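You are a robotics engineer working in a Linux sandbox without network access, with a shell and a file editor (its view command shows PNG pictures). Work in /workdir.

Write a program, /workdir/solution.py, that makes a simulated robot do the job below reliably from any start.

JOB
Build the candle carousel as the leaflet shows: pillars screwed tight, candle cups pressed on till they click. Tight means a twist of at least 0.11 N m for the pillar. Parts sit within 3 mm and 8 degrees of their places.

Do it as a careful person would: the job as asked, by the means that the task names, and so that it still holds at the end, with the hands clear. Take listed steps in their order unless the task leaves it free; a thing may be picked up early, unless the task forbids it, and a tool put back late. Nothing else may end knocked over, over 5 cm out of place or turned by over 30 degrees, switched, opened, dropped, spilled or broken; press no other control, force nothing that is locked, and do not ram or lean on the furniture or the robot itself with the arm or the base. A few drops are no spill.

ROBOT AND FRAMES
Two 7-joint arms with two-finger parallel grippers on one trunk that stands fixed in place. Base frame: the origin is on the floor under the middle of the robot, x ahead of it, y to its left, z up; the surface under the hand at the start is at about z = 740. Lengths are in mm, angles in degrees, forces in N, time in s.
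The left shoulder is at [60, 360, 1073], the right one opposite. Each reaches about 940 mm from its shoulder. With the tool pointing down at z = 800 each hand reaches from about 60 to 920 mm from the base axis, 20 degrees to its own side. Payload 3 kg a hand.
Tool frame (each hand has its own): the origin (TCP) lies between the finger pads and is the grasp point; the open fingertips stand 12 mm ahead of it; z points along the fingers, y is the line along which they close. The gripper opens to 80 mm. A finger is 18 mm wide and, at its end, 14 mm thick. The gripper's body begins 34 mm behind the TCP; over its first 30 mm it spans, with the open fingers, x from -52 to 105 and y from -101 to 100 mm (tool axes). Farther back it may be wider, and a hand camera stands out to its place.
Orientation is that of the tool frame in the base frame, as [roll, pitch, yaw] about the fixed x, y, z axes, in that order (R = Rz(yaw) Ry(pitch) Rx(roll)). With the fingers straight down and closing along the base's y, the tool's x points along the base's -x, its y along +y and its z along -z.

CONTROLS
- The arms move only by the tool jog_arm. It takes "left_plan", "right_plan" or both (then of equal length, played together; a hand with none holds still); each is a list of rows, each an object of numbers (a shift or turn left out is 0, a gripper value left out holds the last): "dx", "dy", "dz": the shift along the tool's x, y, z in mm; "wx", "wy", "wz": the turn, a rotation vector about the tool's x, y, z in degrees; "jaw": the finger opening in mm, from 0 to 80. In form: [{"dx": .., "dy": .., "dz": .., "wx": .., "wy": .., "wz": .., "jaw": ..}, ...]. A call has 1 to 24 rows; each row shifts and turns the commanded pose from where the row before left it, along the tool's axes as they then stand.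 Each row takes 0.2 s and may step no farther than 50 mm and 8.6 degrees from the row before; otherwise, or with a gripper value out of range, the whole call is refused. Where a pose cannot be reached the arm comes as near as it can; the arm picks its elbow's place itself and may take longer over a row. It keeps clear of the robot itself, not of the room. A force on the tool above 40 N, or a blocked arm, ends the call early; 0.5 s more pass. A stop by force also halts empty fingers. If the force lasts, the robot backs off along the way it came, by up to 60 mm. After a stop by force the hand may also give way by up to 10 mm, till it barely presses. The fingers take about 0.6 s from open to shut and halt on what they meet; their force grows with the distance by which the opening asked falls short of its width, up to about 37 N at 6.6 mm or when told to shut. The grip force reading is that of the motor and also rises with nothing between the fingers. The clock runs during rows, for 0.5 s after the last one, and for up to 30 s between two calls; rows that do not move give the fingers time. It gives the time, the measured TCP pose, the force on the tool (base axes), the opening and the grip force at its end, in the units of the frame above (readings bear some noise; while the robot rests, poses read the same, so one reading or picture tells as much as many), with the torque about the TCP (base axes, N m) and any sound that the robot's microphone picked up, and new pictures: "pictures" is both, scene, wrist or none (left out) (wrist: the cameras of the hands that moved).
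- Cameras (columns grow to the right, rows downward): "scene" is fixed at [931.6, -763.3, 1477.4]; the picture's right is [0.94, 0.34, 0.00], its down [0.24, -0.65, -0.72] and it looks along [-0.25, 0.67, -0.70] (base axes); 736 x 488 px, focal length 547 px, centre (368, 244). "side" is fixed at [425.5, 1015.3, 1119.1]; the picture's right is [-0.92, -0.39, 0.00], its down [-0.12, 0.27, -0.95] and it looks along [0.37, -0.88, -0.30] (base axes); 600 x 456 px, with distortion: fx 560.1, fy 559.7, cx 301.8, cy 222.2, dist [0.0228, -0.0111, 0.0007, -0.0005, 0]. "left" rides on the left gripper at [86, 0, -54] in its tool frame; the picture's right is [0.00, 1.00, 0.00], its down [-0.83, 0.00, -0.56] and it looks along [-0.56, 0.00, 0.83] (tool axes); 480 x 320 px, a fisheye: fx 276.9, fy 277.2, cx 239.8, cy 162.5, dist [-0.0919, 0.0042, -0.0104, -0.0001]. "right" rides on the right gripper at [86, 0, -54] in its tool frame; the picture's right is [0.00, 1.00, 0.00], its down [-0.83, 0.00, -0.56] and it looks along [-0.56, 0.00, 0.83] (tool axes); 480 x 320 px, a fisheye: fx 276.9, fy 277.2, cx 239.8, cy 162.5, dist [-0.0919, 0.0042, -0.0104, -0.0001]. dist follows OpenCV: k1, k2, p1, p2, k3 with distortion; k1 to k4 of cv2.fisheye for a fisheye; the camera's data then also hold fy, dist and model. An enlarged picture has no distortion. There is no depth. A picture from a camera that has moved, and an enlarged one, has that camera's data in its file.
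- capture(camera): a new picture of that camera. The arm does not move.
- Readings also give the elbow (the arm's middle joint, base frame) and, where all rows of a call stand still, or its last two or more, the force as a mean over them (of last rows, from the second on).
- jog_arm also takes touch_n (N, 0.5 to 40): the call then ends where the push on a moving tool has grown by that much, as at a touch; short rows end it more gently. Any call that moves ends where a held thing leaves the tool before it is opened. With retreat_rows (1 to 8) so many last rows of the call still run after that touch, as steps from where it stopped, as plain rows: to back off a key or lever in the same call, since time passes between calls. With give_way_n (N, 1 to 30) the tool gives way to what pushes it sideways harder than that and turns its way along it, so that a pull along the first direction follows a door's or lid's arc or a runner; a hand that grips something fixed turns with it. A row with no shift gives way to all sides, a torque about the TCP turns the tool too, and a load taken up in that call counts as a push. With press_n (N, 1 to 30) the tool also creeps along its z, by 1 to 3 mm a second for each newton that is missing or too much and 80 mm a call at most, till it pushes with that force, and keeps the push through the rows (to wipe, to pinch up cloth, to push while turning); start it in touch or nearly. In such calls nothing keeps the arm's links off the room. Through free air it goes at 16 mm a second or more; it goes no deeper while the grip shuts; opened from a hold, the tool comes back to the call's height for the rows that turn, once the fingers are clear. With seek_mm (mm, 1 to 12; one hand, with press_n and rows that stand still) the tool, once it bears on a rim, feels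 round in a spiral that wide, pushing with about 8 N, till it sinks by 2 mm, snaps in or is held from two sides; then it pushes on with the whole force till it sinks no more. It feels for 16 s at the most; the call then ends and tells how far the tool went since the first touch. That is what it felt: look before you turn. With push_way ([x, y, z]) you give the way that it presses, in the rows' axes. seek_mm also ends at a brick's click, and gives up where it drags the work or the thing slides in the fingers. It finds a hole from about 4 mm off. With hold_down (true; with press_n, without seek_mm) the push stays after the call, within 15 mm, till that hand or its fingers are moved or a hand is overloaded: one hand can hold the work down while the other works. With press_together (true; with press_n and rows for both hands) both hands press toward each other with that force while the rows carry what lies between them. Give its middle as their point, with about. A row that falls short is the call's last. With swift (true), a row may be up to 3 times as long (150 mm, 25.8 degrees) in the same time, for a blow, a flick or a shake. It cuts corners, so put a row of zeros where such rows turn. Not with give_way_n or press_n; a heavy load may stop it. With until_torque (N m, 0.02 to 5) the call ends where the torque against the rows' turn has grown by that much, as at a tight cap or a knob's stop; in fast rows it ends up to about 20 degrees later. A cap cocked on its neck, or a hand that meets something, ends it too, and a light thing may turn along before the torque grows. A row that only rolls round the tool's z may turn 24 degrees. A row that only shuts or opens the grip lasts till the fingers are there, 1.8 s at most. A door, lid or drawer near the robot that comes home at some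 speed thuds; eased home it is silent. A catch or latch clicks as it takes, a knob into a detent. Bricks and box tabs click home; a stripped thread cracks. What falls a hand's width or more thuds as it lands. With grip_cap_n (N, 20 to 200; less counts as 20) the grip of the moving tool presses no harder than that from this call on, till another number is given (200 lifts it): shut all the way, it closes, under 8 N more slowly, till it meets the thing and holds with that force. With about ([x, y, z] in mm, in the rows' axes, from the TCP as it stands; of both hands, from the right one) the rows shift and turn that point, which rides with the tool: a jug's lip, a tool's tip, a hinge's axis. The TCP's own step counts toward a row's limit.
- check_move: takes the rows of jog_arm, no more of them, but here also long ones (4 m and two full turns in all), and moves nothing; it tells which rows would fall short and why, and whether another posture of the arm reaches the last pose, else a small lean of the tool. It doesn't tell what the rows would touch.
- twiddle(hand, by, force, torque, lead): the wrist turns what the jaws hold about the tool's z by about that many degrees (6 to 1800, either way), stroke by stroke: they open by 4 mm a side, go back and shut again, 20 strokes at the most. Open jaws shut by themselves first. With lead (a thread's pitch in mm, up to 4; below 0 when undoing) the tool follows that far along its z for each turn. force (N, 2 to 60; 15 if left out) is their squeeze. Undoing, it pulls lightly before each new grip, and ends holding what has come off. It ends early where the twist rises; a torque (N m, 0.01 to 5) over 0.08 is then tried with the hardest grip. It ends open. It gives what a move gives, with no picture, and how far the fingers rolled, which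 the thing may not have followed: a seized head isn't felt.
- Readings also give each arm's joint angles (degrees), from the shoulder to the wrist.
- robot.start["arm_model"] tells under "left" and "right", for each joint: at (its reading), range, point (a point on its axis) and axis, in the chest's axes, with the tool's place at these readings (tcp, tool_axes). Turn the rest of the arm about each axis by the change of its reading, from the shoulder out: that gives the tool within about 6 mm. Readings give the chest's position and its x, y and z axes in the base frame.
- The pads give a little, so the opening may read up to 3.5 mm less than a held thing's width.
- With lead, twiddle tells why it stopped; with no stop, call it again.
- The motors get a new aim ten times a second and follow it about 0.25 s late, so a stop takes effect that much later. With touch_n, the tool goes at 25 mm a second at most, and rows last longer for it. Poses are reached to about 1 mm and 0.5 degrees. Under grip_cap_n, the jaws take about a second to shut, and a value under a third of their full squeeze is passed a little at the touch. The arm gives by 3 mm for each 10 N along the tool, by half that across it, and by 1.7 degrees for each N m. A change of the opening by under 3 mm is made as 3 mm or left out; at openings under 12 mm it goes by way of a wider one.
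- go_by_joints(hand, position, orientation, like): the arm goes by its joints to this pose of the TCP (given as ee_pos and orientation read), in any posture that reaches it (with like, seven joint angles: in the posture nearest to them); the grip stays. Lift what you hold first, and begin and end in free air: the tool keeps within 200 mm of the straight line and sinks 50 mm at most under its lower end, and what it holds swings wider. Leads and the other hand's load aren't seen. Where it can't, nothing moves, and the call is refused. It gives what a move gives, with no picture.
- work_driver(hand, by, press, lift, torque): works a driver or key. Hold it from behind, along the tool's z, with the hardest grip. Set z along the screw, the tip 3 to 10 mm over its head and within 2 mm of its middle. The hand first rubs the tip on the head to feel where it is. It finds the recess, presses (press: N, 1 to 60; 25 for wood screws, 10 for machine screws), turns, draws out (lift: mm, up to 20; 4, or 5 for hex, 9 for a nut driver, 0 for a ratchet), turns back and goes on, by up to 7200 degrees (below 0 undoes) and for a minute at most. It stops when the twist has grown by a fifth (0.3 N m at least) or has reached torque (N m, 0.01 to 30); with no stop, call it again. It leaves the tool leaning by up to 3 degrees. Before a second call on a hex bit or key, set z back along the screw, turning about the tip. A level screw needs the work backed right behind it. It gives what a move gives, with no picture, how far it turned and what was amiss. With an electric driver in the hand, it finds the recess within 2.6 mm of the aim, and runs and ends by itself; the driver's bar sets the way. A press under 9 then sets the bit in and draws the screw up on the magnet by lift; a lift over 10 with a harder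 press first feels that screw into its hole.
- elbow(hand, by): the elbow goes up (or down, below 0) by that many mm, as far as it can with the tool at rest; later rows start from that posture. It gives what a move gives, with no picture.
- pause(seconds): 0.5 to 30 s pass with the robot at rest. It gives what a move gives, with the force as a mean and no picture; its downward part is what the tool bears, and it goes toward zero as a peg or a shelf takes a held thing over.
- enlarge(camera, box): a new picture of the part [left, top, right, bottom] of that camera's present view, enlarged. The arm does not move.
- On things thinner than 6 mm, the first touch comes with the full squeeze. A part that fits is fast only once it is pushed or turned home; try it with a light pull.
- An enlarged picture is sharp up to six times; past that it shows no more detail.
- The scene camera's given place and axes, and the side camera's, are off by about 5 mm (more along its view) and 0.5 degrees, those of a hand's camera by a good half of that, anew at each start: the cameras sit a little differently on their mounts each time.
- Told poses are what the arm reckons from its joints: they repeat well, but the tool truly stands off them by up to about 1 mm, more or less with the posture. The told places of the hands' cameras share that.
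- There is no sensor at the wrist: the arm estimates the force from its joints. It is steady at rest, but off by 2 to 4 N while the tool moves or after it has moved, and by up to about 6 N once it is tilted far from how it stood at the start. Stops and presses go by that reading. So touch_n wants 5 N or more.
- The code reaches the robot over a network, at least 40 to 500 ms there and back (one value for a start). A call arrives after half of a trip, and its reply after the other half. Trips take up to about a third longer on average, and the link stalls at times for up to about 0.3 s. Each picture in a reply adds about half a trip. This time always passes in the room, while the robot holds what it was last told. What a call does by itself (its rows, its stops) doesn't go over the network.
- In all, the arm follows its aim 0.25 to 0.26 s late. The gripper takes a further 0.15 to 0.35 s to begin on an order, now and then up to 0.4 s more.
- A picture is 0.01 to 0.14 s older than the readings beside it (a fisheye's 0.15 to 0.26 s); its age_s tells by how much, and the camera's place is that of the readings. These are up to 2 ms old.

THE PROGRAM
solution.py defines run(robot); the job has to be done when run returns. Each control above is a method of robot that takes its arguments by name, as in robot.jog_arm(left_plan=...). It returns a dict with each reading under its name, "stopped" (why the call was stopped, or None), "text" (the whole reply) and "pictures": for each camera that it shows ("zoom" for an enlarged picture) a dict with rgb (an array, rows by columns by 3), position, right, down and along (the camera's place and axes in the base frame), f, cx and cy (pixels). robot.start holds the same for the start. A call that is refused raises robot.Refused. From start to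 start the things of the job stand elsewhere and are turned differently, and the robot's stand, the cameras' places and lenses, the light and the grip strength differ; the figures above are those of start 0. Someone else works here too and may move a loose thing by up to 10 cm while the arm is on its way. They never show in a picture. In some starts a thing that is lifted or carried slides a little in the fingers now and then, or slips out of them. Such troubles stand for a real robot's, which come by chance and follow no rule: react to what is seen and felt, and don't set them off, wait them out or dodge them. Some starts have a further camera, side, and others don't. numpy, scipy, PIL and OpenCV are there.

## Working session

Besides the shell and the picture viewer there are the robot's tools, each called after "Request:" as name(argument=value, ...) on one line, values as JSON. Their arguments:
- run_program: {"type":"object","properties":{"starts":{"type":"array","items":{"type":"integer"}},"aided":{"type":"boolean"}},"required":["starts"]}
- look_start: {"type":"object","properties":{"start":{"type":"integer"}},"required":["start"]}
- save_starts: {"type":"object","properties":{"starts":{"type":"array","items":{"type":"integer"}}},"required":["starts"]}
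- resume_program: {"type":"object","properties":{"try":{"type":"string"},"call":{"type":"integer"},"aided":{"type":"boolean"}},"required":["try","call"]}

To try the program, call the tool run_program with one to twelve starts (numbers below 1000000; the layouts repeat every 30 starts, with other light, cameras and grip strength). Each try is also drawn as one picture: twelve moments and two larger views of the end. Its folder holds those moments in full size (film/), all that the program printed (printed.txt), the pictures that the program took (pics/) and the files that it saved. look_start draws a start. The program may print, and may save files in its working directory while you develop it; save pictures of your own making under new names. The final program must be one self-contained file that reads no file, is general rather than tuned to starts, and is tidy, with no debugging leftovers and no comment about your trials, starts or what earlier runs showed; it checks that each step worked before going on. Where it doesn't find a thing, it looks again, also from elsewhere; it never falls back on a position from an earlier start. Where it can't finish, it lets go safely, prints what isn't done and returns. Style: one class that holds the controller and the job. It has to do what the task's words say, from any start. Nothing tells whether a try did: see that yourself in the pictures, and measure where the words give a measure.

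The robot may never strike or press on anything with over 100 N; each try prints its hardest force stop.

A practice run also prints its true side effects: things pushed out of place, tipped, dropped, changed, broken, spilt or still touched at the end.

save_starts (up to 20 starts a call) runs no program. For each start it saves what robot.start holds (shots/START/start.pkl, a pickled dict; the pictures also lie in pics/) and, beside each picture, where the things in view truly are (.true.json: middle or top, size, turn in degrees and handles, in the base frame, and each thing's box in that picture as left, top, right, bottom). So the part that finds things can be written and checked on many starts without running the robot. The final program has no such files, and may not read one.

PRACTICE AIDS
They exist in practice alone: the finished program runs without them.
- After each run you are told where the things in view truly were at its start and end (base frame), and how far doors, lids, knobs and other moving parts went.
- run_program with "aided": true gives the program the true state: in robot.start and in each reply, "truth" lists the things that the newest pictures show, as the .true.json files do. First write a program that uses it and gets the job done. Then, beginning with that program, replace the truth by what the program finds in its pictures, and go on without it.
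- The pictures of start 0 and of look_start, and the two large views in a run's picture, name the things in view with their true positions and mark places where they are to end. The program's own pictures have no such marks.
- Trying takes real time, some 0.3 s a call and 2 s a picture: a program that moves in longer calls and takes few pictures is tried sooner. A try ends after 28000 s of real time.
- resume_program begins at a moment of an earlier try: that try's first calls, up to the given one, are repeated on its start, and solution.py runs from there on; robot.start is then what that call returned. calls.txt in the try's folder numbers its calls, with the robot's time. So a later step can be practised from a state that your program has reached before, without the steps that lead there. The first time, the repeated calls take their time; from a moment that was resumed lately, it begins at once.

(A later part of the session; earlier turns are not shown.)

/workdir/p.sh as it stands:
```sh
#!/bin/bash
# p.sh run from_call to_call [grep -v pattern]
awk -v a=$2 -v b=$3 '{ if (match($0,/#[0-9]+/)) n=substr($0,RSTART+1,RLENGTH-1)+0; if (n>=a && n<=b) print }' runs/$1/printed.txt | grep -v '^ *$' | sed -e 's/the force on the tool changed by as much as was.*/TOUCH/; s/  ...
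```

Request:
run_program(starts=[1,2,4,7,9,13,16,19], aided=true)

```text
start 1: the program ran to its end; ended at 879 s after 287 calls; force stops 0; side effects: none; picture: runs/042_start1/film.png
truly, at the start (base frame, mm): carousel base middle [790.0, 4.0, 761.0], turned -95.0 degrees; carousel platter middle [689.0, 190.0, 825.0], turned -90.0 degrees; dog figure middle [623.0, -60.0, 763.0], turned 1.0 degrees; doghouse figure middle [670.0, -357.0, 762.0], turned 108.0 degrees; fir tree figure middle [779.0, -467.0, 766.0], turned 161.0 degrees; crossbeam middle [615.0, 252.0, 746.0], turned -90.0 degrees; fan wheel middle [821.0, 369.0, 765.0], turned -9.0 degrees; red candle middle [829.0, -163.0, 786.0], turned -93.0 degrees; red candle middle [827.0, -205.0, 786.0], turned -93.0 degrees; red candle middle [825.0, -247.0, 786.0], turned -93.0 degrees; red candle middle [823.0, -289.0, 786.0], turned -93.0 degrees; pillar middle [820.0, -337.0, 819.0], turned -3.0 degrees; pillar middle [818.0, -387.0, 819.0], turned -3.0 degrees; candle cup middle [628.0, 44.0, 754.0], turned -145.0 degrees; candle cup middle [922.0, -233.0, 754.0], turned 150.0 degrees; candle cup middle [641.0, -455.0, 754.0], turned -16.0 degrees
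truly, at the end (base frame, mm): carousel base middle [674.0, -89.0, 761.0], turned -174.0 degrees; carousel platter middle [674.0, -89.0, 849.0], turned 7.0 degrees; dog figure middle [671.0, -559.0, 763.0], turned -60.0 degrees; doghouse figure middle [670.0, -357.0, 762.0], turned 108.0 degrees; fir tree figure middle [731.0, -138.0, 770.0], turned -40.0 degrees; crossbeam middle [615.0, 252.0, 746.0], turned -90.0 degrees; fan wheel middle [821.0, 369.0, 765.0], turned -9.0 degrees; red candle middle [829.0, -163.0, 786.0], turned -93.0 degrees; red candle middle [827.0, -205.0, 786.0], turned -93.0 degrees; red candle middle [825.0, -247.0, 786.0], turned -93.0 degrees; red candle middle [823.0, -289.0, 786.0], turned -93.0 degrees; pillar middle [743.0, -81.0, 832.0], turned 13.0 degrees; pillar middle [604.0, -97.0, 832.0], turned 22.0 degrees; candle cup middle [628.0, 44.0, 754.0], turned -145.0 degrees; candle cup middle [922.0, -233.0, 754.0], turned 150.0 degrees; candle cup middle [641.0, -455.0, 754.0], turned -16.0 degrees

start 2: the program ran to its end; ended at 1007 s after 327 calls; force stops 0; side effects: none; picture: runs/042_start2/film.png
truly, at the start (base frame, mm): carousel base middle [760.0, 82.0, 761.0], turned 179.0 degrees; carousel platter middle [628.0, 297.0, 825.0], turned -57.0 degrees; dog figure middle [820.0, -154.0, 763.0], turned -148.0 degrees; doghouse figure middle [633.0, -151.0, 762.0], turned 141.0 degrees; fir tree figure middle [606.0, -273.0, 766.0], turned -24.0 degrees; crossbeam middle [658.0, 494.0, 746.0], turned -53.0 degrees; fan wheel middle [845.0, 345.0, 765.0], turned -169.0 degrees; red candle middle [758.0, -84.0, 786.0], turned -92.0 degrees; red candle middle [756.0, -126.0, 786.0],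 turned -92.0 degrees; red candle middle [754.0, -168.0, 786.0], turned -92.0 degrees; red candle middle [753.0, -210.0, 786.0], turned -92.0 degrees; pillar middle [751.0, -258.0, 819.0], turned -2.0 degrees; pillar middle [749.0, -308.0, 819.0], turned -2.0 degrees; candle cup middle [671.0, -207.0, 754.0], turned 168.0 degrees; candle cup middle [649.0, -398.0, 754.0], turned 14.0 degrees; candle cup middle [672.0, -309.0, 754.0], turned -112.0 degrees
truly, at the end (base frame, mm): carousel base middle [649.0, 20.0, 761.0], turned -166.0 degrees; carousel platter middle [649.0, 20.0, 849.0], turned 154.0 degrees; dog figure middle [820.0, -154.0, 763.0], turned -148.0 degrees; doghouse figure middle [714.0, -14.0, 774.0], turned 71.0 degrees; fir tree figure middle [606.0, -273.0, 766.0], turned -24.0 degrees; crossbeam middle [658.0, 494.0, 746.0], turned -53.0 degrees; fan wheel middle [845.0, 345.0, 765.0], turned -169.0 degrees; red candle middle [758.0, -84.0, 786.0], turned -92.0 degrees; red candle middle [756.0, -126.0, 786.0], turned -92.0 degrees; red candle middle [754.0, -168.0, 786.0], turned -92.0 degrees; red candle middle [753.0, -210.0, 786.0], turned -92.0 degrees; pillar middle [717.0, 38.0, 832.0], turned 14.0 degrees; pillar middle [582.0, 3.0, 832.0], turned 31.0 degrees; candle cup middle [694.0, 96.0, 774.0], turned 88.0 degrees; candle cup middle [649.0, -398.0, 754.0], turned 14.0 degrees; candle cup middle [672.0, -309.0, 754.0], turned -112.0 degrees

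start 4: the program ran to its end; ended at 1018 s after 291 calls; force stops 0; side effects: none; picture: runs/042_start4/film.png
truly, at the start (base frame, mm): carousel base middle [731.0, -112.0, 761.0], turned -99.0 degrees; carousel platter middle [739.0, 101.0, 825.0], turned -104.0 degrees; dog figure middle [587.0, -285.0, 763.0], turned -75.0 degrees; doghouse figure middle [669.0, -287.0, 762.0], turned 150.0 degrees; fir tree figure middle [674.0, -544.0, 766.0], turned 154.0 degrees; crossbeam middle [648.0, 268.0, 746.0], turned 113.0 degrees; fan wheel middle [799.0, 290.0, 765.0], turned -85.0 degrees; red candle middle [777.0, -327.0, 786.0], turned -89.0 degrees; red candle middle [778.0, -369.0, 786.0], turned -89.0 degrees; red candle middle [779.0, -411.0, 786.0], turned -89.0 degrees; red candle middle [780.0, -453.0, 786.0], turned -89.0 degrees; pillar middle [781.0, -501.0, 819.0], turned 1.0 degrees; pillar middle [782.0, -551.0, 819.0], turned 1.0 degrees; candle cup middle [891.0, -410.0, 754.0], turned 25.0 degrees; candle cup middle [603.0, -596.0, 754.0], turned 127.0 degrees; candle cup middle [700.0, -376.0, 754.0], turned 156.0 degrees
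truly, at the end (base frame, mm): carousel base middle [651.0, -64.0, 761.0], turned -177.0 degrees; carousel platter middle [651.0, -64.0, 849.0], turned 68.0 degrees; dog figure middle [696.0, 37.0, 768.0], turned 89.0 degrees; doghouse figure middle [669.0, -287.0, 762.0], turned 150.0 degrees; fir tree figure middle [674.0, -544.0, 766.0], turned 154.0 degrees; crossbeam middle [648.0, 268.0, 746.0], turned 113.0 degrees; fan wheel middle [799.0, 290.0, 765.0], turned -85.0 degrees; red candle middle [777.0, -327.0, 786.0], turned -89.0 degrees; red candle middle [778.0, -369.0, 786.0], turned -89.0 degrees; red candle middle [779.0, -411.0, 786.0], turned -89.0 degrees; red candle middle [779.0, -453.0, 786.0], turned -89.0 degrees; pillar middle [721.0, -60.0, 832.0], turned 11.0 degrees; pillar middle [581.0, -67.0, 832.0], turned 53.0 degrees; candle cup middle [891.0, -410.0, 754.0], turned 25.0 degrees; candle cup middle [603.0, -596.0, 754.0], turned 127.0 degrees; candle cup middle [700.0, -376.0, 754.0], turned 156.0 degrees

start 7: the program ran to its end; ended at 1222 s after 357 calls; force stops 0; side effects: none; picture: runs/042_start7/film.png
truly, at the start (base frame, mm): carousel base middle [783.0, 49.0, 761.0], turned 2.0 degrees; carousel platter middle [591.0, 177.0, 825.0], turned -6.0 degrees; dog figure middle [892.0, -99.0, 763.0], turned -102.0 degrees; doghouse figure middle [629.0, -97.0, 762.0], turned 152.0 degrees; fir tree figure middle [610.0, -368.0, 766.0], turned -10.0 degrees; crossbeam middle [714.0, 353.0, 746.0], turned 66.0 degrees; fan wheel middle [919.0, 315.0, 765.0], turned 135.0 degrees; red candle middle [788.0, -122.0, 786.0], turned -88.0 degrees; red candle middle [790.0, -164.0, 786.0], turned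 -88.0 degrees; red candle middle [791.0, -206.0, 786.0], turned -88.0 degrees; red candle middle [793.0, -248.0, 786.0], turned -88.0 degrees; pillar middle [795.0, -296.0, 819.0], turned 2.0 degrees; pillar middle [797.0, -346.0, 819.0], turned 2.0 degrees; candle cup middle [656.0, -202.0, 754.0], turned 51.0 degrees; candle cup middle [609.0, 8.0, 754.0], turned 31.0 degrees; candle cup middle [629.0, -421.0, 754.0], turned 123.0 degrees
truly, at the end (base frame, mm): carousel base middle [665.0, -25.0, 761.0], turned 10.0 degrees; carousel platter middle [664.0, -24.0, 849.0], turned -89.0 degrees; dog figure middle [892.0, -99.0, 763.0], turned -102.0 degrees; doghouse figure middle [739.0, -56.0, 771.0], turned -99.0 degrees; fir tree figure middle [610.0, -368.0, 766.0], turned -10.0 degrees; crossbeam middle [714.0, 353.0, 746.0], turned 66.0 degrees; fan wheel middle [919.0, 315.0, 765.0], turned 135.0 degrees; red candle middle [788.0, -122.0, 786.0], turned -88.0 degrees; red candle middle [790.0, -164.0, 786.0], turned -88.0 degrees; red candle middle [792.0, -206.0, 786.0], turned -88.0 degrees; red candle middle [793.0, -248.0, 786.0], turned -88.0 degrees; pillar middle [734.0, -12.0, 832.0], turned 18.0 degrees; pillar middle [596.0, -37.0, 832.0], turned 46.0 degrees; candle cup middle [715.0, 47.0, 774.0], turned -79.0 degrees; candle cup middle [690.0, -510.0, 754.0], turned -15.0 degrees; candle cup middle [629.0, -421.0, 754.0], turned 123.0 degrees

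start 9: the program ran to its end; ended at 2015 s after 532 calls; force stops 0; side effects: carousel cup on the floor; picture: runs/042_start9/film.png
truly, at the start (base frame, mm): carousel base middle [708.0, -8.0, 761.0], turned -91.0 degrees; carousel platter middle [767.0, 181.0, 825.0], turned -2.0 degrees; dog figure middle [563.0, 129.0, 763.0], turned 152.0 degrees; doghouse figure middle [634.0, -290.0, 762.0], turned -11.0 degrees; fir tree figure middle [883.0, -288.0, 766.0], turned 71.0 degrees; crossbeam middle [627.0, 372.0, 746.0], turned 108.0 degrees; fan wheel middle [898.0, 426.0, 765.0], turned 129.0 degrees; red candle middle [794.0, -185.0, 786.0], turned -91.0 degrees; red candle middle [793.0, -227.0, 786.0], turned -91.0 degrees; red candle middle [792.0, -269.0, 786.0], turned -91.0 degrees; red candle middle [791.0, -311.0, 786.0], turned -91.0 degrees; pillar middle [790.0, -359.0, 819.0], turned -1.0 degrees; pillar middle [789.0, -409.0, 819.0], turned -1.0 degrees; candle cup middle [567.0, -219.0, 754.0], turned 155.0 degrees; candle cup middle [623.0, -166.0, 754.0], turned -174.0 degrees; candle cup middle [615.0, -390.0, 754.0], turned 111.0 degrees
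truly, at the end (base frame, mm): carousel base middle [658.0, -33.0, 761.0], turned -169.0 degrees; carousel platter middle [658.0, -33.0, 849.0], turned -19.0 degrees; dog figure middle [563.0, 129.0, 763.0], turned 152.0 degrees; doghouse figure middle [634.0, -290.0, 762.0], turned -11.0 degrees; fir tree figure middle [883.0, -288.0, 766.0], turned 71.0 degrees; crossbeam middle [627.0, 372.0, 746.0], turned 108.0 degrees; fan wheel middle [898.0, 426.0, 765.0], turned 129.0 degrees; red candle middle [794.0, -185.0, 786.0], turned -91.0 degrees; red candle middle [793.0, -227.0, 786.0], turned -91.0 degrees; red candle middle [792.0, -269.0, 786.0], turned -91.0 degrees; red candle middle [791.0, -311.0, 786.0], turned -91.0 degrees; pillar middle [727.0, -19.0, 832.0], turned 18.0 degrees; pillar middle [590.0, -47.0, 832.0], turned 27.0 degrees; candle cup middle [-341.0, -148.0, 14.0], turned 176.0 degrees; candle cup middle [623.0, -166.0, 754.0], turned -174.0 degrees; candle cup middle [615.0, -390.0, 754.0], turned 111.0 degrees

start 13: the program ran to its end; ended at 2294 s after 652 calls; force stops 0; side effects: none; picture: runs/042_start13/film.png
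truly, at the start (base frame, mm): carousel base middle [780.0, -9.0, 761.0], turned 166.0 degrees; carousel platter middle [677.0, 217.0, 825.0], turned -87.0 degrees; dog figure middle [578.0, -103.0, 763.0], turned -97.0 degrees; doghouse figure middle [597.0, -268.0, 762.0], turned 106.0 degrees; fir tree figure middle [914.0, -361.0, 766.0], turned -84.0 degrees; crossbeam middle [729.0, 476.0, 746.0], turned -68.0 degrees; fan wheel middle [916.0, 382.0, 765.0], turned -144.0 degrees; red candle middle [752.0, -190.0, 786.0], turned -99.0 degrees; red candle middle [746.0, -231.0, 786.0], turned -99.0 degrees; red candle middle [740.0, -273.0, 786.0], turned -99.0 degrees; red candle middle [733.0, -314.0, 786.0], turned -99.0 degrees; pillar middle [726.0, -362.0, 819.0], turned -9.0 degrees; pillar middle [719.0, -411.0, 819.0], turned -9.0 degrees; candle cup middle [653.0, -306.0, 754.0], turned 172.0 degrees; candle cup middle [631.0, -471.0, 754.0], turned 82.0 degrees; candle cup middle [647.0, -238.0, 754.0], turned -82.0 degrees
truly, at the end (base frame, mm): carousel base middle [673.0, 4.0, 761.0], turned -176.0 degrees; carousel platter middle [673.0, 4.0, 849.0], turned 61.0 degrees; dog figure middle [670.0, 38.0, 793.0], turned -179.0 degrees; doghouse figure middle [597.0, -268.0, 762.0], turned 106.0 degrees; fir tree figure middle [703.0, -13.0, 796.0], turned 45.0 degrees; crossbeam middle [729.0, 476.0, 746.0], turned -68.0 degrees; fan wheel middle [916.0, 382.0, 765.0], turned -144.0 degrees; red candle middle [752.0, -190.0, 786.0], turned -99.0 degrees; red candle middle [746.0, -231.0, 786.0], turned -99.0 degrees; red candle middle [740.0, -273.0, 786.0], turned -99.0 degrees; red candle middle [733.0, -314.0, 786.0], turned -99.0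 degrees; pillar middle [743.0, 10.0, 832.0], turned 11.0 degrees; pillar middle [604.0, -1.0, 832.0], turned 36.0 degrees; candle cup middle [653.0, -306.0, 754.0], turned 172.0 degrees; candle cup middle [631.0, -471.0, 754.0], turned 82.0 degrees; candle cup middle [647.0, -239.0, 754.0], turned -80.0 degrees

start 16: the program ran to its end; ended at 1034 s after 314 calls; force stops 0; side effects: none; picture: runs/042_start16/film.png
truly, at the start (base frame, mm): carousel base middle [772.0, 0.0, 761.0], turned -97.0 degrees; carousel platter middle [670.0, 204.0, 825.0], turned 0.0 degrees; dog figure middle [677.0, -345.0, 763.0], turned -93.0 degrees; doghouse figure middle [636.0, -155.0, 762.0], turned -103.0 degrees; fir tree figure middle [857.0, -486.0, 766.0], turned -5.0 degrees; crossbeam middle [696.0, 375.0, 746.0], turned 78.0 degrees; fan wheel middle [862.0, 344.0, 765.0], turned -56.0 degrees; red candle middle [812.0, -176.0, 786.0], turned -109.0 degrees; red candle middle [798.0, -216.0, 786.0], turned -109.0 degrees; red candle middle [784.0, -255.0, 786.0], turned -109.0 degrees; red candle middle [771.0, -295.0, 786.0], turned -109.0 degrees; pillar middle [755.0, -340.0, 819.0], turned -19.0 degrees; pillar middle [738.0, -387.0, 819.0], turned -19.0 degrees; candle cup middle [584.0, -116.0, 754.0], turned -78.0 degrees; candle cup middle [600.0, -219.0, 754.0], turned -12.0 degrees; candle cup middle [699.0, -512.0, 754.0], turned -24.0 degrees
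truly, at the end (base frame, mm): carousel base middle [668.0, -23.0, 761.0], turned 176.0 degrees; carousel platter middle [687.0, 144.0, 834.0], turned -9.0 degrees; dog figure middle [677.0, -345.0, 763.0], turned -93.0 degrees; doghouse figure middle [636.0, -155.0, 762.0], turned -103.0 degrees; fir tree figure middle [857.0, -486.0, 766.0], turned -5.0 degrees; crossbeam middle [696.0, 375.0, 746.0], turned 78.0 degrees; fan wheel middle [862.0, 344.0, 765.0], turned -56.0 degrees; red candle middle [812.0, -176.0, 786.0], turned -109.0 degrees; red candle middle [798.0, -216.0, 786.0], turned -109.0 degrees; red candle middle [784.0, -255.0, 786.0], turned -109.0 degrees; red candle middle [771.0, -295.0, 786.0], turned -109.0 degrees; pillar middle [738.0, -28.0, 832.0], turned -4.0 degrees; pillar middle [598.0, -17.0, 832.0], turned -4.0 degrees; candle cup middle [584.0, -116.0, 754.0], turned -78.0 degrees; candle cup middle [600.0, -219.0, 754.0], turned -12.0 degrees; candle cup middle [699.0, -512.0, 754.0], turned -24.0 degrees

start 19: the program ran to its end; ended at 806 s after 255 calls; force stops 0; side effects: carousel pillar is still touched; picture: runs/042_start19/film.png
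truly, at the start (base frame, mm): carousel base middle [744.0, 100.0, 761.0], turned -90.0 degrees; carousel platter middle [630.0, 292.0, 825.0], turned -83.0 degrees; dog figure middle [887.0, 112.0, 763.0], turned 5.0 degrees; doghouse figure middle [897.0, -313.0, 762.0], turned -105.0 degrees; fir tree figure middle [954.0, -377.0, 766.0], turned -37.0 degrees; crossbeam middle [765.0, 555.0, 746.0], turned 167.0 degrees; fan wheel middle [815.0, 338.0, 765.0], turned 178.0 degrees; red candle middle [740.0, -125.0, 786.0], turned -93.0 degrees; red candle middle [738.0, -167.0, 786.0], turned -93.0 degrees; red candle middle [736.0, -209.0, 786.0], turned -93.0 degrees; red candle middle [734.0, -251.0, 786.0], turned -93.0 degrees; pillar middle [732.0, -299.0, 819.0], turned -3.0 degrees; pillar middle [729.0, -349.0, 819.0], turned -3.0 degrees; candle cup middle [594.0, 170.0, 754.0], turned -169.0 degrees; candle cup middle [816.0, -192.0, 754.0], turned -8.0 degrees; candle cup middle [666.0, -152.0, 754.0], turned 120.0 degrees
truly, at the end (base frame, mm): carousel base middle [660.0, 10.0, 761.0], turned -166.0 degrees; carousel platter middle [630.0, 292.0, 825.0], turned -83.0 degrees; dog figure middle [887.0, 112.0, 763.0], turned 5.0 degrees; doghouse figure middle [897.0, -313.0, 762.0], turned -105.0 degrees; fir tree figure middle [954.0, -377.0, 766.0], turned -37.0 degrees; crossbeam middle [765.0, 555.0, 746.0], turned 167.0 degrees; fan wheel middle [815.0, 338.0, 765.0], turned 178.0 degrees; red candle middle [740.0, -125.0, 786.0], turned -93.0 degrees; red candle middle [738.0, -167.0, 786.0], turned -93.0 degrees; red candle middle [736.0, -209.0, 786.0], turned -93.0 degrees; red candle middle [734.0, -251.0, 786.0], turned -93.0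 degrees; pillar middle [717.0, 16.0, 832.0], turned 14.0 degrees; pillar middle [729.0, -349.0, 819.0], turned -3.0 degrees; candle cup middle [594.0, 170.0, 754.0], turned -169.0 degrees; candle cup middle [816.0, -192.0, 754.0], turned -8.0 degrees; candle cup middle [666.0, -152.0, 754.0], turned 120.0 degrees
```

```bash
cd /workdir; for s in 1 2 4 7 9 13 16 19; do echo "== $s"; awk '/INJECT|!!!!!/{f=1} f' runs/042_start$s/printed.txt | grep -E 'INJECT|!!!!!|TRUE|PICK|built|Not done|FOUND (tree|house|dog)' | cut -c1-170 | uniq -f2 | head -22; done
```

```text
== 1
#189 t480 INJECT tree
#193 t489 !!!!! the held thing left the tool
#207 t523 FOUND tree (718.5 -159.4 773.0 | -122.1 l95.0) seen 0.69 err 1.2 0.6 0.8
#211 t561 FOUND tree (827.6 -191.7 753.0 | -88.8 l95.0) seen 0.43 
#214 t570 FOUND tree (808.1 -159.7 753.0 | -167.7 l95.0) seen 0.56 
#215 t570 TRUE [('ee figure', [731.0, -138.0, 770.0], 97)]
#215 t570 !!!!! the fallen tree cannot be taken up
#227 t621 TRUE [('ee figure', [731.0, -138.0, 770.0], 97)]
#227 t621 !!!!! the fallen tree cannot be taken up
#239 t670 TRUE [('ee figure', [731.0, -138.0, 770.0], 97)]
#239 t670 !!!!! the fallen tree cannot be taken up
#251 t720 TRUE [('ee figure', [731.0, -138.0, 770.0], 97)]
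#251 t720 !!!!! the fallen tree cannot be taken up
#263 t776 TRUE [('ee figure', [731.0, -138.0, 770.0], 97)]
#263 t776 !!!!! the fallen tree cannot be taken up
#275 t827 TRUE [('ee figure', [731.0, -138.0, 770.0], 97)]
#275 t827 !!!!! the fallen tree cannot be taken up
#287 t879 TRUE [('ee figure', [731.0, -138.0, 770.0], 97)]
#287 t879 !!!!! the fallen tree cannot be taken up
== 2
#220 t555 INJECT house
#224 t563 !!!!! the held thing left the tool
#239 t599 FOUND house (1040.7 -142.3 751.2 | -174.9 l87.0) seen 0.75 
#244 t642 FOUND house (1090.9 -198.8 751.2 | 14.5 l87.0) seen 0.00 
#245 t642 TRUE [('se figure', [714.0, -14.0, 774.0], 82), ('andle cup', [694.0, 96.0, 774.0], 0)]
#245 t642 !!!!! the fallen house cannot be taken up
#259 t700 FOUND house (1041.8 -124.1 751.3 | 134.5 l91.0) seen 0.70 
#263 t744 FOUND house (1032.9 -124.0 751.3 | -40.8 l91.0) seen 0.56 
#264 t744 TRUE [('se figure', [714.0, -14.0, 774.0], 82), ('andle cup', [694.0, 96.0, 774.0], 0)]
#264 t744 !!!!! the fallen house cannot be taken up
#278 t804 TRUE [('se figure', [714.0, -14.0, 774.0], 82), ('andle cup', [694.0, 96.0, 774.0], 0)]
#278 t804 !!!!! the fallen house cannot be taken up
#291 t857 TRUE [('se figure', [714.0, -14.0, 774.0], 82), ('andle cup', [694.0, 96.0, 774.0], 0)]
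#291 t857 !!!!! the fallen house cannot be taken up
#303 t910 TRUE [('se figure', [714.0, -14.0, 774.0], 82), ('andle cup', [694.0, 96.0, 774.0], 0)]
#303 t910 !!!!! the fallen house cannot be taken up
#315 t959 TRUE [('se figure', [714.0, -14.0, 774.0], 82), ('andle cup', [694.0, 96.0, 774.0], 0)]
#315 t959 !!!!! the fallen house cannot be taken up
#327 t1007 TRUE [('se figure', [714.0, -14.0, 774.0], 82), ('andle cup', [694.0, 96.0, 774.0], 0)]
#327 t1007 !!!!! the fallen house cannot be taken up
== 4
#191 t524 INJECT dog
#195 t534 !!!!! the held thing left the tool
#209 t568 FOUND dog (696.0 5.0 755.0 | 89.2 l106.0) seen 0.68 err 0.3 -8.9 -17.6 yaw 0.2
#213 t610 FOUND dog (691.6 5.4 755.0 | 87.7 l106.0) seen 0.40 err -3.5 -8.5 -17.6 yaw -1.3
#216 t628 FOUND dog (691.2 4.6 755.0 | 87.6 l106.0) seen 0.43 err -3.8 -9.2 -17.6 yaw -1.4
#217 t628 TRUE [('og figure', [696.0, 37.0, 768.0], 118)]
#217 t628 !!!!! the fallen dog cannot be taken up
#230 t712 TRUE [('og figure', [696.0, 37.0, 768.0], 118)]
#230 t712 !!!!! the fallen dog cannot be taken up
#242 t772 TRUE [('og figure', [696.0, 37.0, 768.0], 118)]
#242 t772 !!!!! the fallen dog cannot be taken up
#255 t837 TRUE [('og figure', [696.0, 37.0, 768.0], 118)]
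#255 t837 !!!!! the fallen dog cannot be taken up
#267 t899 TRUE [('og figure', [696.0, 37.0, 768.0], 118)]
#267 t899 !!!!! the fallen dog cannot be taken up
#279 t960 TRUE [('og figure', [696.0, 37.0, 768.0], 118)]
#279 t960 !!!!! the fallen dog cannot be taken up
#291 t1017 TRUE [('og figure', [696.0, 37.0, 768.0], 118)]
#291 t1017 !!!!! the fallen dog cannot be taken up
== 7
#186 t524 INJECT cup
#190 t535 !!!!! the held thing left the tool
#212 t640 TRUE [('andle cup', [687.0, 58.0, 774.0], 0)]
#212 t640 PICK cup left score 17.7 az 119 tilt -10 (686.6 58.6 760.0 | -0.6 l0.0)
#237 t720 FOUND house (583.5 -252.3 740.0 | -30.0 l0.0) seen 0.71 err -0.5 -0.3 -0.5 yaw 0.0
#240 t730 FOUND house (583.7 -252.3 740.0 | 149.7 l0.0) seen 0.81 err -0.3 -0.3 -0.5 yaw -0.3
#241 t730 PICK platter right score 19.4 az -65 tilt -0 (664.1 -23.9 764.0 | -19.9 l0.0)
#255 t782 PICK house right score 11.0 az -30 tilt -36 (583.7 -251.9 740.0 | 149.7 l0.0)
#266 t809 INJECT house
#270 t819 !!!!! the held thing left the tool
#284 t859 FOUND house (1220.3 136.0 751.2 | 59.5 l87.0) seen 0.42 
#285 t894 TRUE [('se figure', [739.0, -56.0, 771.0], 91), ('andle cup', [715.0, 47.0, 774.0], 0)]
#285 t894 !!!!!  "solution.py", line 1635, in work
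#299 t936 FOUND house (974.0 114.6 751.2 | 149.0 l87.0) seen 0.77 
#304 t981 FOUND house (974.5 128.5 751.2 | -168.0 l87.0) seen 0.49 
#307 t1000 FOUND house (973.8 127.5 751.2 | -168.4 l87.0) seen 0.70 
#308 t1000 TRUE [('se figure', [739.0, -56.0, 771.0], 91), ('andle cup', [715.0, 47.0, 774.0], 0)]
#308 t1000 !!!!! the fallen house cannot be taken up
#321 t1066 TRUE [('se figure', [739.0, -56.0, 771.0], 91), ('andle cup', [715.0, 47.0, 774.0], 0)]
#321 t1066 !!!!! the fallen house cannot be taken up
#333 t1122 TRUE [('se figure', [739.0, -56.0, 771.0], 91), ('andle cup', [715.0, 47.0, 774.0], 0)]
#333 t1122 !!!!! the fallen house cannot be taken up
== 9
#146 t406 !!!!! the left hand was stopped on its way: stopped in row 6 (left hand): the held thing left the tool; the commanded pose is now the measured one
#160 t444 TRUE []
#160 t444 !!!!! the cup is not to be seen
#179 t551 TRUE []
#179 t551 !!!!! the fallen cup cannot be taken up
#192 t618 TRUE []
#192 t618 PICK cup right score 0.0 az 86 tilt 50 (624.1 -151.6 751.4 | -107.8 l72.3)
#199 t650 !!!!! the cup is not where it was
#222 t742 TRUE []
#222 t742 PICK cup right score 0.0 az -21 tilt 25 (715.5 -189.7 769.1 | 179.9 l172.7)
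#262 t901 TRUE []
#262 t901 PICK cup right score 0.0 az 178 tilt -0 (678.3 -484.4 768.2 | 95.2 l179.0)
#303 t1060 TRUE []
#303 t1060 PICK cup right score 0.0 az 50 tilt 50 (663.6 -585.4 749.9 | -121.6 l64.6)
#343 t1219 TRUE []
#343 t1219 !!!!! the cup is not to be seen
#365 t1304 TRUE []
#365 t1304 !!!!! the fallen cup cannot be taken up
#395 t1459 TRUE []
#395 t1459 PICK cup right score 0.0 az 75 tilt 50 (678.7 -481.5 757.2 | 73.2 l102.8)
#446 t1666 TRUE []
#446 t1666 PICK cup right score 0.0 az 66 tilt 50 (678.1 -481.2 749.7 | -104.0 l61.9)
== 13
#164 t431 INJECT tree
#168 t440 !!!!! the held thing left the tool
#183 t477 FOUND tree (695.6 -219.0 753.0 | 1.4 l95.0) seen 0.69 err -0.3 -0.6 0.8
#187 t503 FOUND tree (695.9 -219.4 753.0 | -0.5 l95.0) seen 0.73 err 0.0 -0.2 0.8
#190 t514 FOUND tree (695.9 -219.4 753.0 | -0.4 l95.0) seen 0.81 err -0.0 -0.2 0.8
#191 t514 TRUE [('ee figure', [670.0, -219.0, 750.0], 97)]
#191 t514 PICK tree left score 0.0 az -179 tilt -31 (696.8 -219.2 753.3 | -9.7 l95.8)
#217 t591 FOUND tree (695.8 271.3 740.0 | 0.1 l0.0) seen 0.81 err 0.8 -1.7 0.0
#221 t613 FOUND tree (695.1 271.8 740.0 | 0.0 l0.0) seen 0.73 err 0.1 -1.2 0.0
#224 t623 FOUND tree (695.3 271.8 740.0 | 0.3 l0.0) seen 0.82 err 0.3 -1.2 0.0
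#225 t623 TRUE []
#225 t623 PICK platter left score 19.3 az -170 tilt -0 (672.3 4.1 764.0 | 129.7 l0.0)
#238 t663 PICK tree left score 13.6 az 105 tilt -30 (695.3 271.8 740.0 | 0.3 l0.0)
#267 t726 FOUND dog (576.9 -100.2 740.0 | -95.2 l0.0) seen 0.72 err -1.3 0.8 0.5 yaw 1.8
#270 t736 FOUND dog (576.6 -100.9 740.0 | -98.9 l0.0) seen 0.75 err -1.7 0.1 0.5 yaw -1.9
#271 t736 PICK platter right score 19.3 az -33 tilt 0 (673.7 4.2 764.0 | -47.9 l0.0)
#283 t783 PICK dog right score 17.2 az -98 tilt -15 (576.4 -101.2 740.0 | -98.2 l0.0)
#302 t829 FOUND dog (614.2 261.2 740.0 | -151.6 l0.0) seen 0.71 err 0.4 0.2 0.5 yaw -1.6
#305 t838 FOUND dog (613.2 260.8 740.0 | -151.8 l0.0) seen 0.81 err -0.5 -0.1 0.5 yaw -1.8
#306 t838 PICK dog left score 13.1 az 118 tilt -30 (613.4 261.2 740.0 | -152.0 l0.0)
#319 t881 INJECT dog
#323 t891 !!!!! the held thing left the tool
== 16
#127 t364 !!!!! the left hand was stopped on its way: stopped in row 8 (left hand): the held thing left the tool; the commanded pose is now the measured one
#152 t442 TRUE [('l platter', [687.0, 144.0, 834.0], 13)]
#152 t442 PICK platter left score 19.4 az 110 tilt -0 (686.3 134.7 740.0 | -9.6 l0.0)
#159 t475 !!!!! the fingers missed the platter
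#180 t548 TRUE [('l platter', [687.0, 144.0, 834.0], 13)]
#180 t548 PICK platter left score 19.4 az 118 tilt -0 (688.5 130.9 740.0 | -2.1 l0.0)
#187 t579 !!!!! the fingers missed the platter
#210 t654 TRUE [('l platter', [687.0, 144.0, 834.0], 13)]
#210 t654 PICK platter left score 19.4 az 118 tilt 0 (688.7 130.7 740.0 | -2.2 l0.0)
#217 t682 !!!!! the fingers missed the platter
#240 t756 TRUE [('l platter', [687.0, 144.0, 834.0], 13)]
#240 t756 !!!!! the platter does not look as it should
#262 t839 TRUE [('l platter', [687.0, 144.0, 834.0], 13)]
#262 t839 PICK platter left score 19.4 az 117 tilt 0 (688.2 130.8 740.0 | -3.4 l0.0)
#270 t871 !!!!! the fingers missed the platter
#292 t946 TRUE [('l platter', [687.0, 144.0, 834.0], 13)]
#292 t946 !!!!! the platter does not look as it should
#314 t1028 TRUE [('l platter', [687.0, 144.0, 834.0], 13)]
#314 t1028 !!!!! the platter does not look as it should
== 19
#51 t132 INJECT pillar
#55 t140 !!!!! the held thing left the tool
#79 t206 TRUE []
#79 t206 PICK pillar right score 19.4 az -104 tilt -0 (716.1 15.0 740.0 | 0.7 l0.0)
#86 t232 !!!!! the right hand was stopped on its way: stopped in row 8 (right hand): the force on the tool changed by as much as was asked; the commanded pose now lies on
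#106 t297 TRUE []
#106 t297 PICK pillar right score 19.4 az -105 tilt -0 (716.4 15.0 740.0 | 0.1 l0.0)
#114 t326 !!!!! the right hand was stopped on its way: stopped in row 9 (right hand): the force on the tool changed by as much as was asked; the commanded pose now lies o
#135 t394 TRUE []
#135 t394 PICK pillar right score 19.4 az -105 tilt -0 (716.3 15.0 740.0 | 0.2 l0.0)
#142 t423 !!!!! the right hand was stopped on its way: stopped in row 8 (right hand): the force on the tool changed by as much as was asked; the commanded pose now lies o
#164 t491 TRUE []
#164 t491 PICK pillar right score 19.4 az -105 tilt -0 (716.1 15.2 740.0 | 0.3 l0.0)
#171 t520 !!!!! the right hand was stopped on its way: stopped in row 9 (right hand): the force on the tool changed by as much as was asked; the commanded pose now lies o
#192 t585 TRUE []
#192 t585 PICK pillar right score 19.4 az -105 tilt -0 (716.3 15.2 740.0 | 0.0 l0.0)
#199 t616 !!!!! the right hand was stopped on its way: stopped in row 8 (right hand): the force on the tool changed by as much as was asked; the commanded pose now lies o
#220 t678 TRUE []
#220 t678 PICK pillar right score 19.4 az -104 tilt -0 (716.2 15.2 740.0 | 0.6 l0.0)
#227 t708 !!!!! the right hand was stopped on its way: stopped in row 9 (right hand): the force on the tool changed by as much as was asked; the commanded pose now lies o
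#248 t776 TRUE []
#248 t776 PICK pillar right score 19.4 az -105 tilt -0 (716.3 15.1 740.0 | 0.5 l0.0)
```

```bash
cd /workdir; cat lg.py | head -40; ls runs/042_start16/pics | sed -n '1,400p' | grep png | awk -F_ '$1>120 && $1<160' | tr '\n' ' '; W=170 ./p.sh 042_start16 120 160 | head -60; echo; W=170 ./p.sh 042_start9 136 147; awk '/INJECT dog/{f=1} f' runs/042_start13/printed.txt | grep -E '!!!!!|TRUE|PICK|built|Not done' | cut -c1-140 | head -30; grep -A12 't894 !!!!!' runs/042_start7/printed.txt | cut -c1-150
```

```text
from dev import *
import json,zlib,os,sys
from PIL import Image
def pics(run): return sorted(glob.glob(f'/workdir/runs/{run}/pics/*.png'),key=lambda f:int(os.path.basename(f).split('_')[0]))
def loadpic(f):
    j=dict(json.load(open(f[:-4]+'.json'))); j['rgb']=np.array(Image.open(f).convert('RGB')); return j
def log(run): return pickle.load(open(f'/workdir/runs/{run}/log.pkl','rb'))
def state(run,call):
    c=Carousel.__new__(Carousel); c.__dict__.update(pickle.loads(zlib.decompress(log(run)['states'][call]))); return c
class Run:
    def __init__(s,name):
        s.name=name; G=log(name); s.L=G['log']; s.S=G['states']
        calls=[int(l.split()[0]) for l in open(f'/workdir/runs/{name}/calls.txt') if l.split()[-1] in('capture','enlarge')]
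        fs=[f for f in pics(name) if not os.path.basename(f).startswith('000')]
        s.file=dict(zip(calls[-len(fs):] if len(fs)<len(calls) else calls,fs)); s.cache={}
        s.last=pickle.loads(zlib.decompress(s.S[max(s.S)]))
    def view(s,tag,label=False):
        if tag['call'] not in s.cache:
            if len(s.cache)>8: s.cache.clear()
            s.cache[tag['call']]=C.make_view(loadpic(s.file[tag['call']]),tag['corr'],C.hand_parts(tag['tool'],tag['opening']))
        v=s.cache[tag['call']]; v.tag=tag
        if label and not hasattr(v,'labels'): C.label(v,s.last['greens'][tag['hand']])
        return v
    def parts(s,e):
        P={t[0]:SimpleNamespace(serial=t[0],kind=t[1],pose=t[2].copy(),holder=t[3],fast=len(t)>4 and t[4],doubtful=False,shaken=False) for t in e['parts']}
        for p in P.values(): p.holder=P.get(p.holder) if p.holder is not None else None
        return P
    def kind(s,e): return [t[1] for t in e['parts'] if t[0]==e['item']][0]
    def find(s,call,kind): return [e for e in s.L if e['views'][-1]['call']==call and s.kind(e)==kind]
    def ctl(s,e,label=False,cls=None):
        c=(cls or Carousel).__new__(cls or Carousel); c.__dict__.update(s.last); P=s.parts(e); c.parts=list(P.values())
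        tag=e['views'][-1]; c.active=tag['hand']; c.held=P.get(e['held']); c.tool=lambda h:tag['tool']; c.reading={c.active+'_opening':tag['opening']}
        if c.held: c.grasp=np.linalg.inv(c.held.pose)@tag['tool']
        return c,P[e['item']],[s.view(t,label) for t in e['views']]
def fmt(T): return '(%.1f %.1f %.1f | %.1f l%.1f)'%(*T[:3,3],heading(T),lean(T))
def true_of(e,kind,T):
    L=[t for t in e['truth'] if KIND.get(t['name'])==kind]
    m=carry(T,shape(kind).middle)
    return min(L,key=lambda t:np.linalg.norm(t['centre']-m)) if L else None
RUNS21=[f'021_start{k}' for k in (120,121,123,125,127,131,132,135,137,140,143,146)]
144_right.png 150_left.png 154_left.png 156_left.png #122 t350 fit platter W q0.45 (668.6 204.2 740.0 | 1.0 l0.0) d [-1.1 0.3 0. ] err -1.4 0.2 0.0 yaw 1.0
#126 t359 fit platter held W q0.43 (667.8 204.2 770.3 | -0.4 l0.0) d [-0.3 0.3 0.2] err -1.2 1.2 0.3 yaw -0.4
#126 t359 fit platter held W q0.43 (667.9 204.0 769.7 | -0.4 l1.0) d [ 0.1 -0.2 -0.6] err -1.8 2.3 -0.3 yaw -0.4
#126 t359 fit platter held W q0.43 (667.9 204.0 769.8 | -0.9 l1.1) d [-0. 0.1 0. ] err -1.9 2.4 -0.3 yaw -0.9
#126 t359 HELD platter (667.8 204.2 770.3 | -0.4 l0.0) d [-0.3 0.3 0.2] err -1.2 1.2 0.3 yaw -0.4
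#126 t359 opening 7.5 44.7 joints [7.4, 24.3, 7.5, 109.1, -4.3, 46.9, -41.5]
 #127 left {} [684.7, 78.3, 952.1] F [0.9, 2.1, 2.4] Mz -0.04 w 0.0 row 8: the held thing left the tool; the commanded pose is now the measured one ['stopped in row 8 (le
#127 t364 glide calls 1 err [ 15.2 102.5 -13.4] [14.7, 31.1, 11.5, 92.8, -7.1, 56.9, -40.7]
#127 t364 !!!!! the left hand was stopped on its way: stopped in row 8: the held thing left the tool; the commanded pose is now the measured one
#127 t364 ===== mishap cpu 61
Looking again, because the left hand was stopped on its way: stopped in row 8: the held thing left the tool; the commanded pose is now the measured one.
#130 t368 ===== work cpu 61
#134 t381 glide calls 2 err [-1. -0.5 1.4] [-4.2, 2.9, 16.6, 110.6, -1.0, 66.4, 13.0]
#141 t400 fit leaflet W q0.44 (963.1 -111.6 740.0 | -5.9 l0.0) d [-0.3 0.6 0. ] 
#141 t400 fit base W q0.24 (667.0 -23.8 740.0 | -6.1 l0.0) d [-2.3 -0.5 0. ] err -1.0 -0.8 0.5 yaw -2.1
#141 t400 fit platter W q0.04 (668.6 204.2 740.0 | 1.0 l0.0) d [0. 0. 0.] 
#141 t400 fit platter W q0.19 (683.9 125.3 740.0 | -8.2 l0.0) d [-0.1 -3.7 0. ] err -3.1 -18.7 -9.0 yaw 0.8
#141 t400 fit platter W q0.06 (687.1 84.0 789.9 | 36.0 l106.0) d [0. 0. 0.] 
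#141 t400 FOUND platter (683.9 125.3 740.0 | -8.2 l0.0) seen 0.74 err -3.1 -18.7 -9.0 yaw 0.8
#142 t400 fit platter Z q0.22 (683.2 125.1 740.0 | -9.1 l0.0) d [-0.6 -0.1 0. ] err -3.8 -18.9 -9.0 yaw -0.1
#142 t400 fit platter Z q0.24 (683.1 124.9 740.0 | -8.8 l0.0) d [-0.1 -0.2 0. ] err -3.9 -19.1 -9.0 yaw 0.2
#142 t400 fit fan W q0.37 (861.7 343.7 740.0 | 34.0 l0.0) d [-0.3 -0.1 0. ] err -0.3 -0.3 0.0 yaw -0.0
#142 t400 fit rack W q0.25 (774.5 -282.6 740.0 | -109.4 l0.0) d [0.2 2. 0. ] 
#142 t400 fit beam W q0.33 (693.8 373.7 740.0 | 78.1 l0.0) d [ 0.2 -0.7 0. ] err -2.2 -1.3 0.0 yaw 0.1
#142 t400 fit cup W q0.39 (598.6 -404.6 740.0 | 0.2 l0.0) d [-0.7 0.1 0. ] 
#142 t400 fit cup W q0.37 (697.9 -511.2 740.0 | -0.0 l0.0) d [-0.3 -0.1 0. ] err -1.1 0.8 0.0
#142 t400 fit cup W q0.24 (598.9 -219.7 740.0 | 0.0 l0.0) d [-1.8 1. 0. ] err -1.1 -0.7 0.0
#142 t400 fit cup W q0.30 (583.7 -118.1 740.0 | -0.5 l0.0) d [-0.8 0.3 0. ] err -0.3 -2.1 0.0
#142 t400 fit tree W q0.32 (856.0 -484.3 740.0 | -0.0 l0.0) d [-0.2 0.9 0. ] err -1.0 1.7 0.0
#142 t400 fit house W q0.30 (635.5 -156.1 740.0 | 79.4 l0.0) d [ 0.2 -3.3 0. ] err -0.5 -1.1 -0.5 yaw 2.4
#142 t400 fit dog W q0.24 (676.4 -345.5 740.0 | -91.7 l0.0) d [-0.5 -4.4 0. ] err -0.7 -2.5 0.5 yaw 1.3
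#146 t430 glide calls 2 err [1.2 0.3 1.3] [28.2, 35.2, 10.7, 90.7, -6.8, 44.6, -3.9]
#147 t430 fit platter W q0.21 (689.5 131.8 740.0 | -8.1 l0.0) d [ 6.4 6.8 -0. ] err 2.5 -12.2 -9.0 yaw 0.9
#147 t430 fit platter W q0.22 (689.6 132.0 740.0 | -7.6 l0.0) d [ 2.6 -3. 0. ] err 2.6 -12.0 -9.0 yaw 1.4
#147 t430 fit platter W q0.08 (673.4 109.1 789.9 | 37.1 l106.0) d [0.6 0.5 0. ] 
#147 t430 FOUND platter (689.5 131.8 740.0 | -8.1 l0.0) seen 0.62 err 2.5 -12.2 -9.0 yaw 0.9
#151 t442 fit platter W q0.17 (687.1 132.9 740.0 | -6.5 l0.0) d [-2.4 1.2 0. ] err 0.1 -11.1 -9.0 yaw 2.5
#151 t442 fit platter W q0.19 (688.2 131.5 740.0 | -3.4 l0.0) d [-1.8 -0.5 0. ] err 1.2 -12.5 -9.0 yaw 5.6
#151 t442 fit platter W q0.04 (685.8 73.9 789.9 | 30.0 l106.0) d [0. 0. 0.] 
#151 t442 FOUND platter (687.1 132.9 740.0 | -6.5 l0.0) seen 0.72 err 0.1 -11.1 -9.0 yaw 2.5
#152 t442 fit platter Z q0.16 (686.2 134.8 740.0 | -14.4 l0.0) d [-0.8 1.9 0. ] err -0.8 -9.2 -9.0 yaw -5.4
#152 t442 fit platter Z q0.15 (686.3 134.7 740.0 | -9.6 l0.0) d [ 0. -0.1 0. ] err -0.7 -9.3 -9.0 yaw -0.6
#152 t442 TRUE [('l platter', [687.0, 144.0, 834.0], 13)]
#152 t442 ===== platter cpu 95
#152 t442 PICK platter left score 19.4 az 110 tilt -0 (686.3 134.7 740.0 | -9.6 l0.0)
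#154 t461 glide calls 2 err [ 1.6 -0.6 1. ] [-28.0, -20.5, 3.1, 138.8, 1.0, 61.9, -115.7]
#157 t468 fit platter W q0.27 (683.7 125.5 740.0 | -9.1 l0.0) d [-2.6 -9.2 0. ] err -3.3 -18.5 -9.0 yaw -0.1
#159 t475 !!!!! the fingers missed the platter
#159 t475 ===== mishap cpu 98
Looking again, because the fingers missed the platter.

 #136 left {'press_n': 6} [659.0, -32.7, 911.6] F [-1.5, 2.4, 4.6] Mz -0.05 w 7.7
#136 t383 PROUD platter 6 [ 0.6 -0.1 0.3]
#139 t388 glide calls 2 err [ 0.3 -0.3 0.7] [33.0, 35.9, 0.4, 82.7, -0.6, 61.5, -44.5]
#140 t388 fit base W q0.43 (659.4 -32.8 740.0 | 11.6 l0.0) d [-0.8 -0.6 0. ] err 1.4 0.2 0.5 yaw 0.6
#140 t388 ===== cup cpu 64
#140 t388 PICK cup left score 18.1 az 135 tilt -10 (566.1 -218.3 740.0 | 0.1 l0.0)
#142 t398 glide calls 1 err [ 1.3 -0.7 0.4] [50.5, 53.0, -2.2, 77.5, 1.6, 39.7, 3.4]
#143 t398 fit cup W q0.58 (568.8 -218.9 740.0 | 0.1 l0.0) d [ 2.7 -0.6 0. ] err 1.8 0.1 0.0
 #146 left {} [570.0, -219.2, 797.2] F [-0.6, 1.5, -1.5] Mz -0.11 w 0.0 row 6: the held thing left the tool; the commanded pose is now the measured one ['stopped in row 6
#146 t406 !!!!! the left hand was stopped on its way: stopped in row 6: the held thing left the tool; the commanded pose is now the measured one
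#146 t406 ===== mishap cpu 69
Looking again, because the left hand was stopped on its way: stopped in row 6: the held thing left the tool; the commanded pose is now the measured one.
#323 t891 !!!!! the held thing left the tool
#346 t995 TRUE [('og figure', [578.0, 288.0, 750.0], 108), ('ee figure', [703.0, -12.0, 796.0], 0)]
#346 t995 PICK dog left score 0.0 az -8 tilt 0 (553.9 291.2 758.2 | -16.3 l109.9)
#387 t1167 TRUE [('og figure', [616.0, 293.0, 750.0], 108), ('ee figure', [703.0, -12.0, 796.0], 0)]
#387 t1167 PICK dog left score 0.0 az 134 tilt -0 (632.1 275.8 756.6 | 136.1 l108.2)
#419 t1306 TRUE [('og figure', [630.0, 282.0, 750.0], 108), ('ee figure', [703.0, -12.0, 796.0], 0)]
#419 t1306 PICK dog left score 0.0 az 120 tilt 0 (641.8 261.7 756.0 | 120.5 l107.4)
#452 t1455 TRUE [('og figure', [635.0, 280.0, 750.0], 108), ('ee figure', [703.0, -12.0, 796.0], 0)]
#452 t1455 PICK dog left score 0.0 az 118 tilt 0 (646.2 258.7 755.1 | 118.0 l106.2)
#486 t1606 TRUE [('og figure', [635.0, 280.0, 750.0], 108), ('ee figure', [703.0, -12.0, 796.0], 0)]
#486 t1606 PICK dog left score 0.0 az 120 tilt 0 (647.1 259.3 755.8 | 121.9 l107.1)
#492 t1650 !!!!! the left hand was stopped on its way: stopped in row 6 (left hand): the held thing left the tool; the commanded pose is now
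#514 t1742 TRUE [('og figure', [646.0, 292.0, 749.0], 97), ('ee figure', [703.0, -12.0, 796.0], 0)]
#514 t1742 PICK dog left score 0.0 az 158 tilt -0 (667.6 280.5 753.7 | 68.1 l96.8)
#550 t1899 TRUE [('og figure', [667.0, 275.0, 749.0], 97), ('ee figure', [703.0, -12.0, 796.0], 0)]
#550 t1899 PICK dog left score 0.0 az 117 tilt -31 (676.7 252.2 753.6 | 27.5 l96.7)
#588 t2070 TRUE [('ee figure', [703.0, -12.0, 796.0], 0)]
#594 t2113 PICK dog left score 19.3 az 163 tilt -0 (674.2 273.6 740.0 | -17.0 l0.0)
#616 t2181 PICK dog left score 13.5 az 90 tilt -30 (677.5 272.8 740.0 | 179.8 l0.0)
#649 t2274 TRUE [('og figure', [670.0, 38.0, 793.0], 0), ('ee figure', [703.0, -13.0, 796.0], 0)]
The carousel is built.
#285 t894 !!!!!  "solution.py", line 1635, in work
    self.survey()
    ~~~~~~~~~~~^^
  File "solution.py", line 1804, in survey
    try: _survey(s)
         ~~~~~~~^^^
  File "solution.py", line 888, in survey
    self.inspect(item)
    ~~~~~~~~~~~~^^^^^^
  File "solution.py", line 960, in inspect
    self.measure(item, wide + close, (3, 3, 8, 8, 8, 6))
    ~~~~~~~~~~~~^^^^^^^^^^^^^^^^^^^^^^^^^^^^^^^^^^^^^^^^
  File "solution.py", line 811, in measure
```

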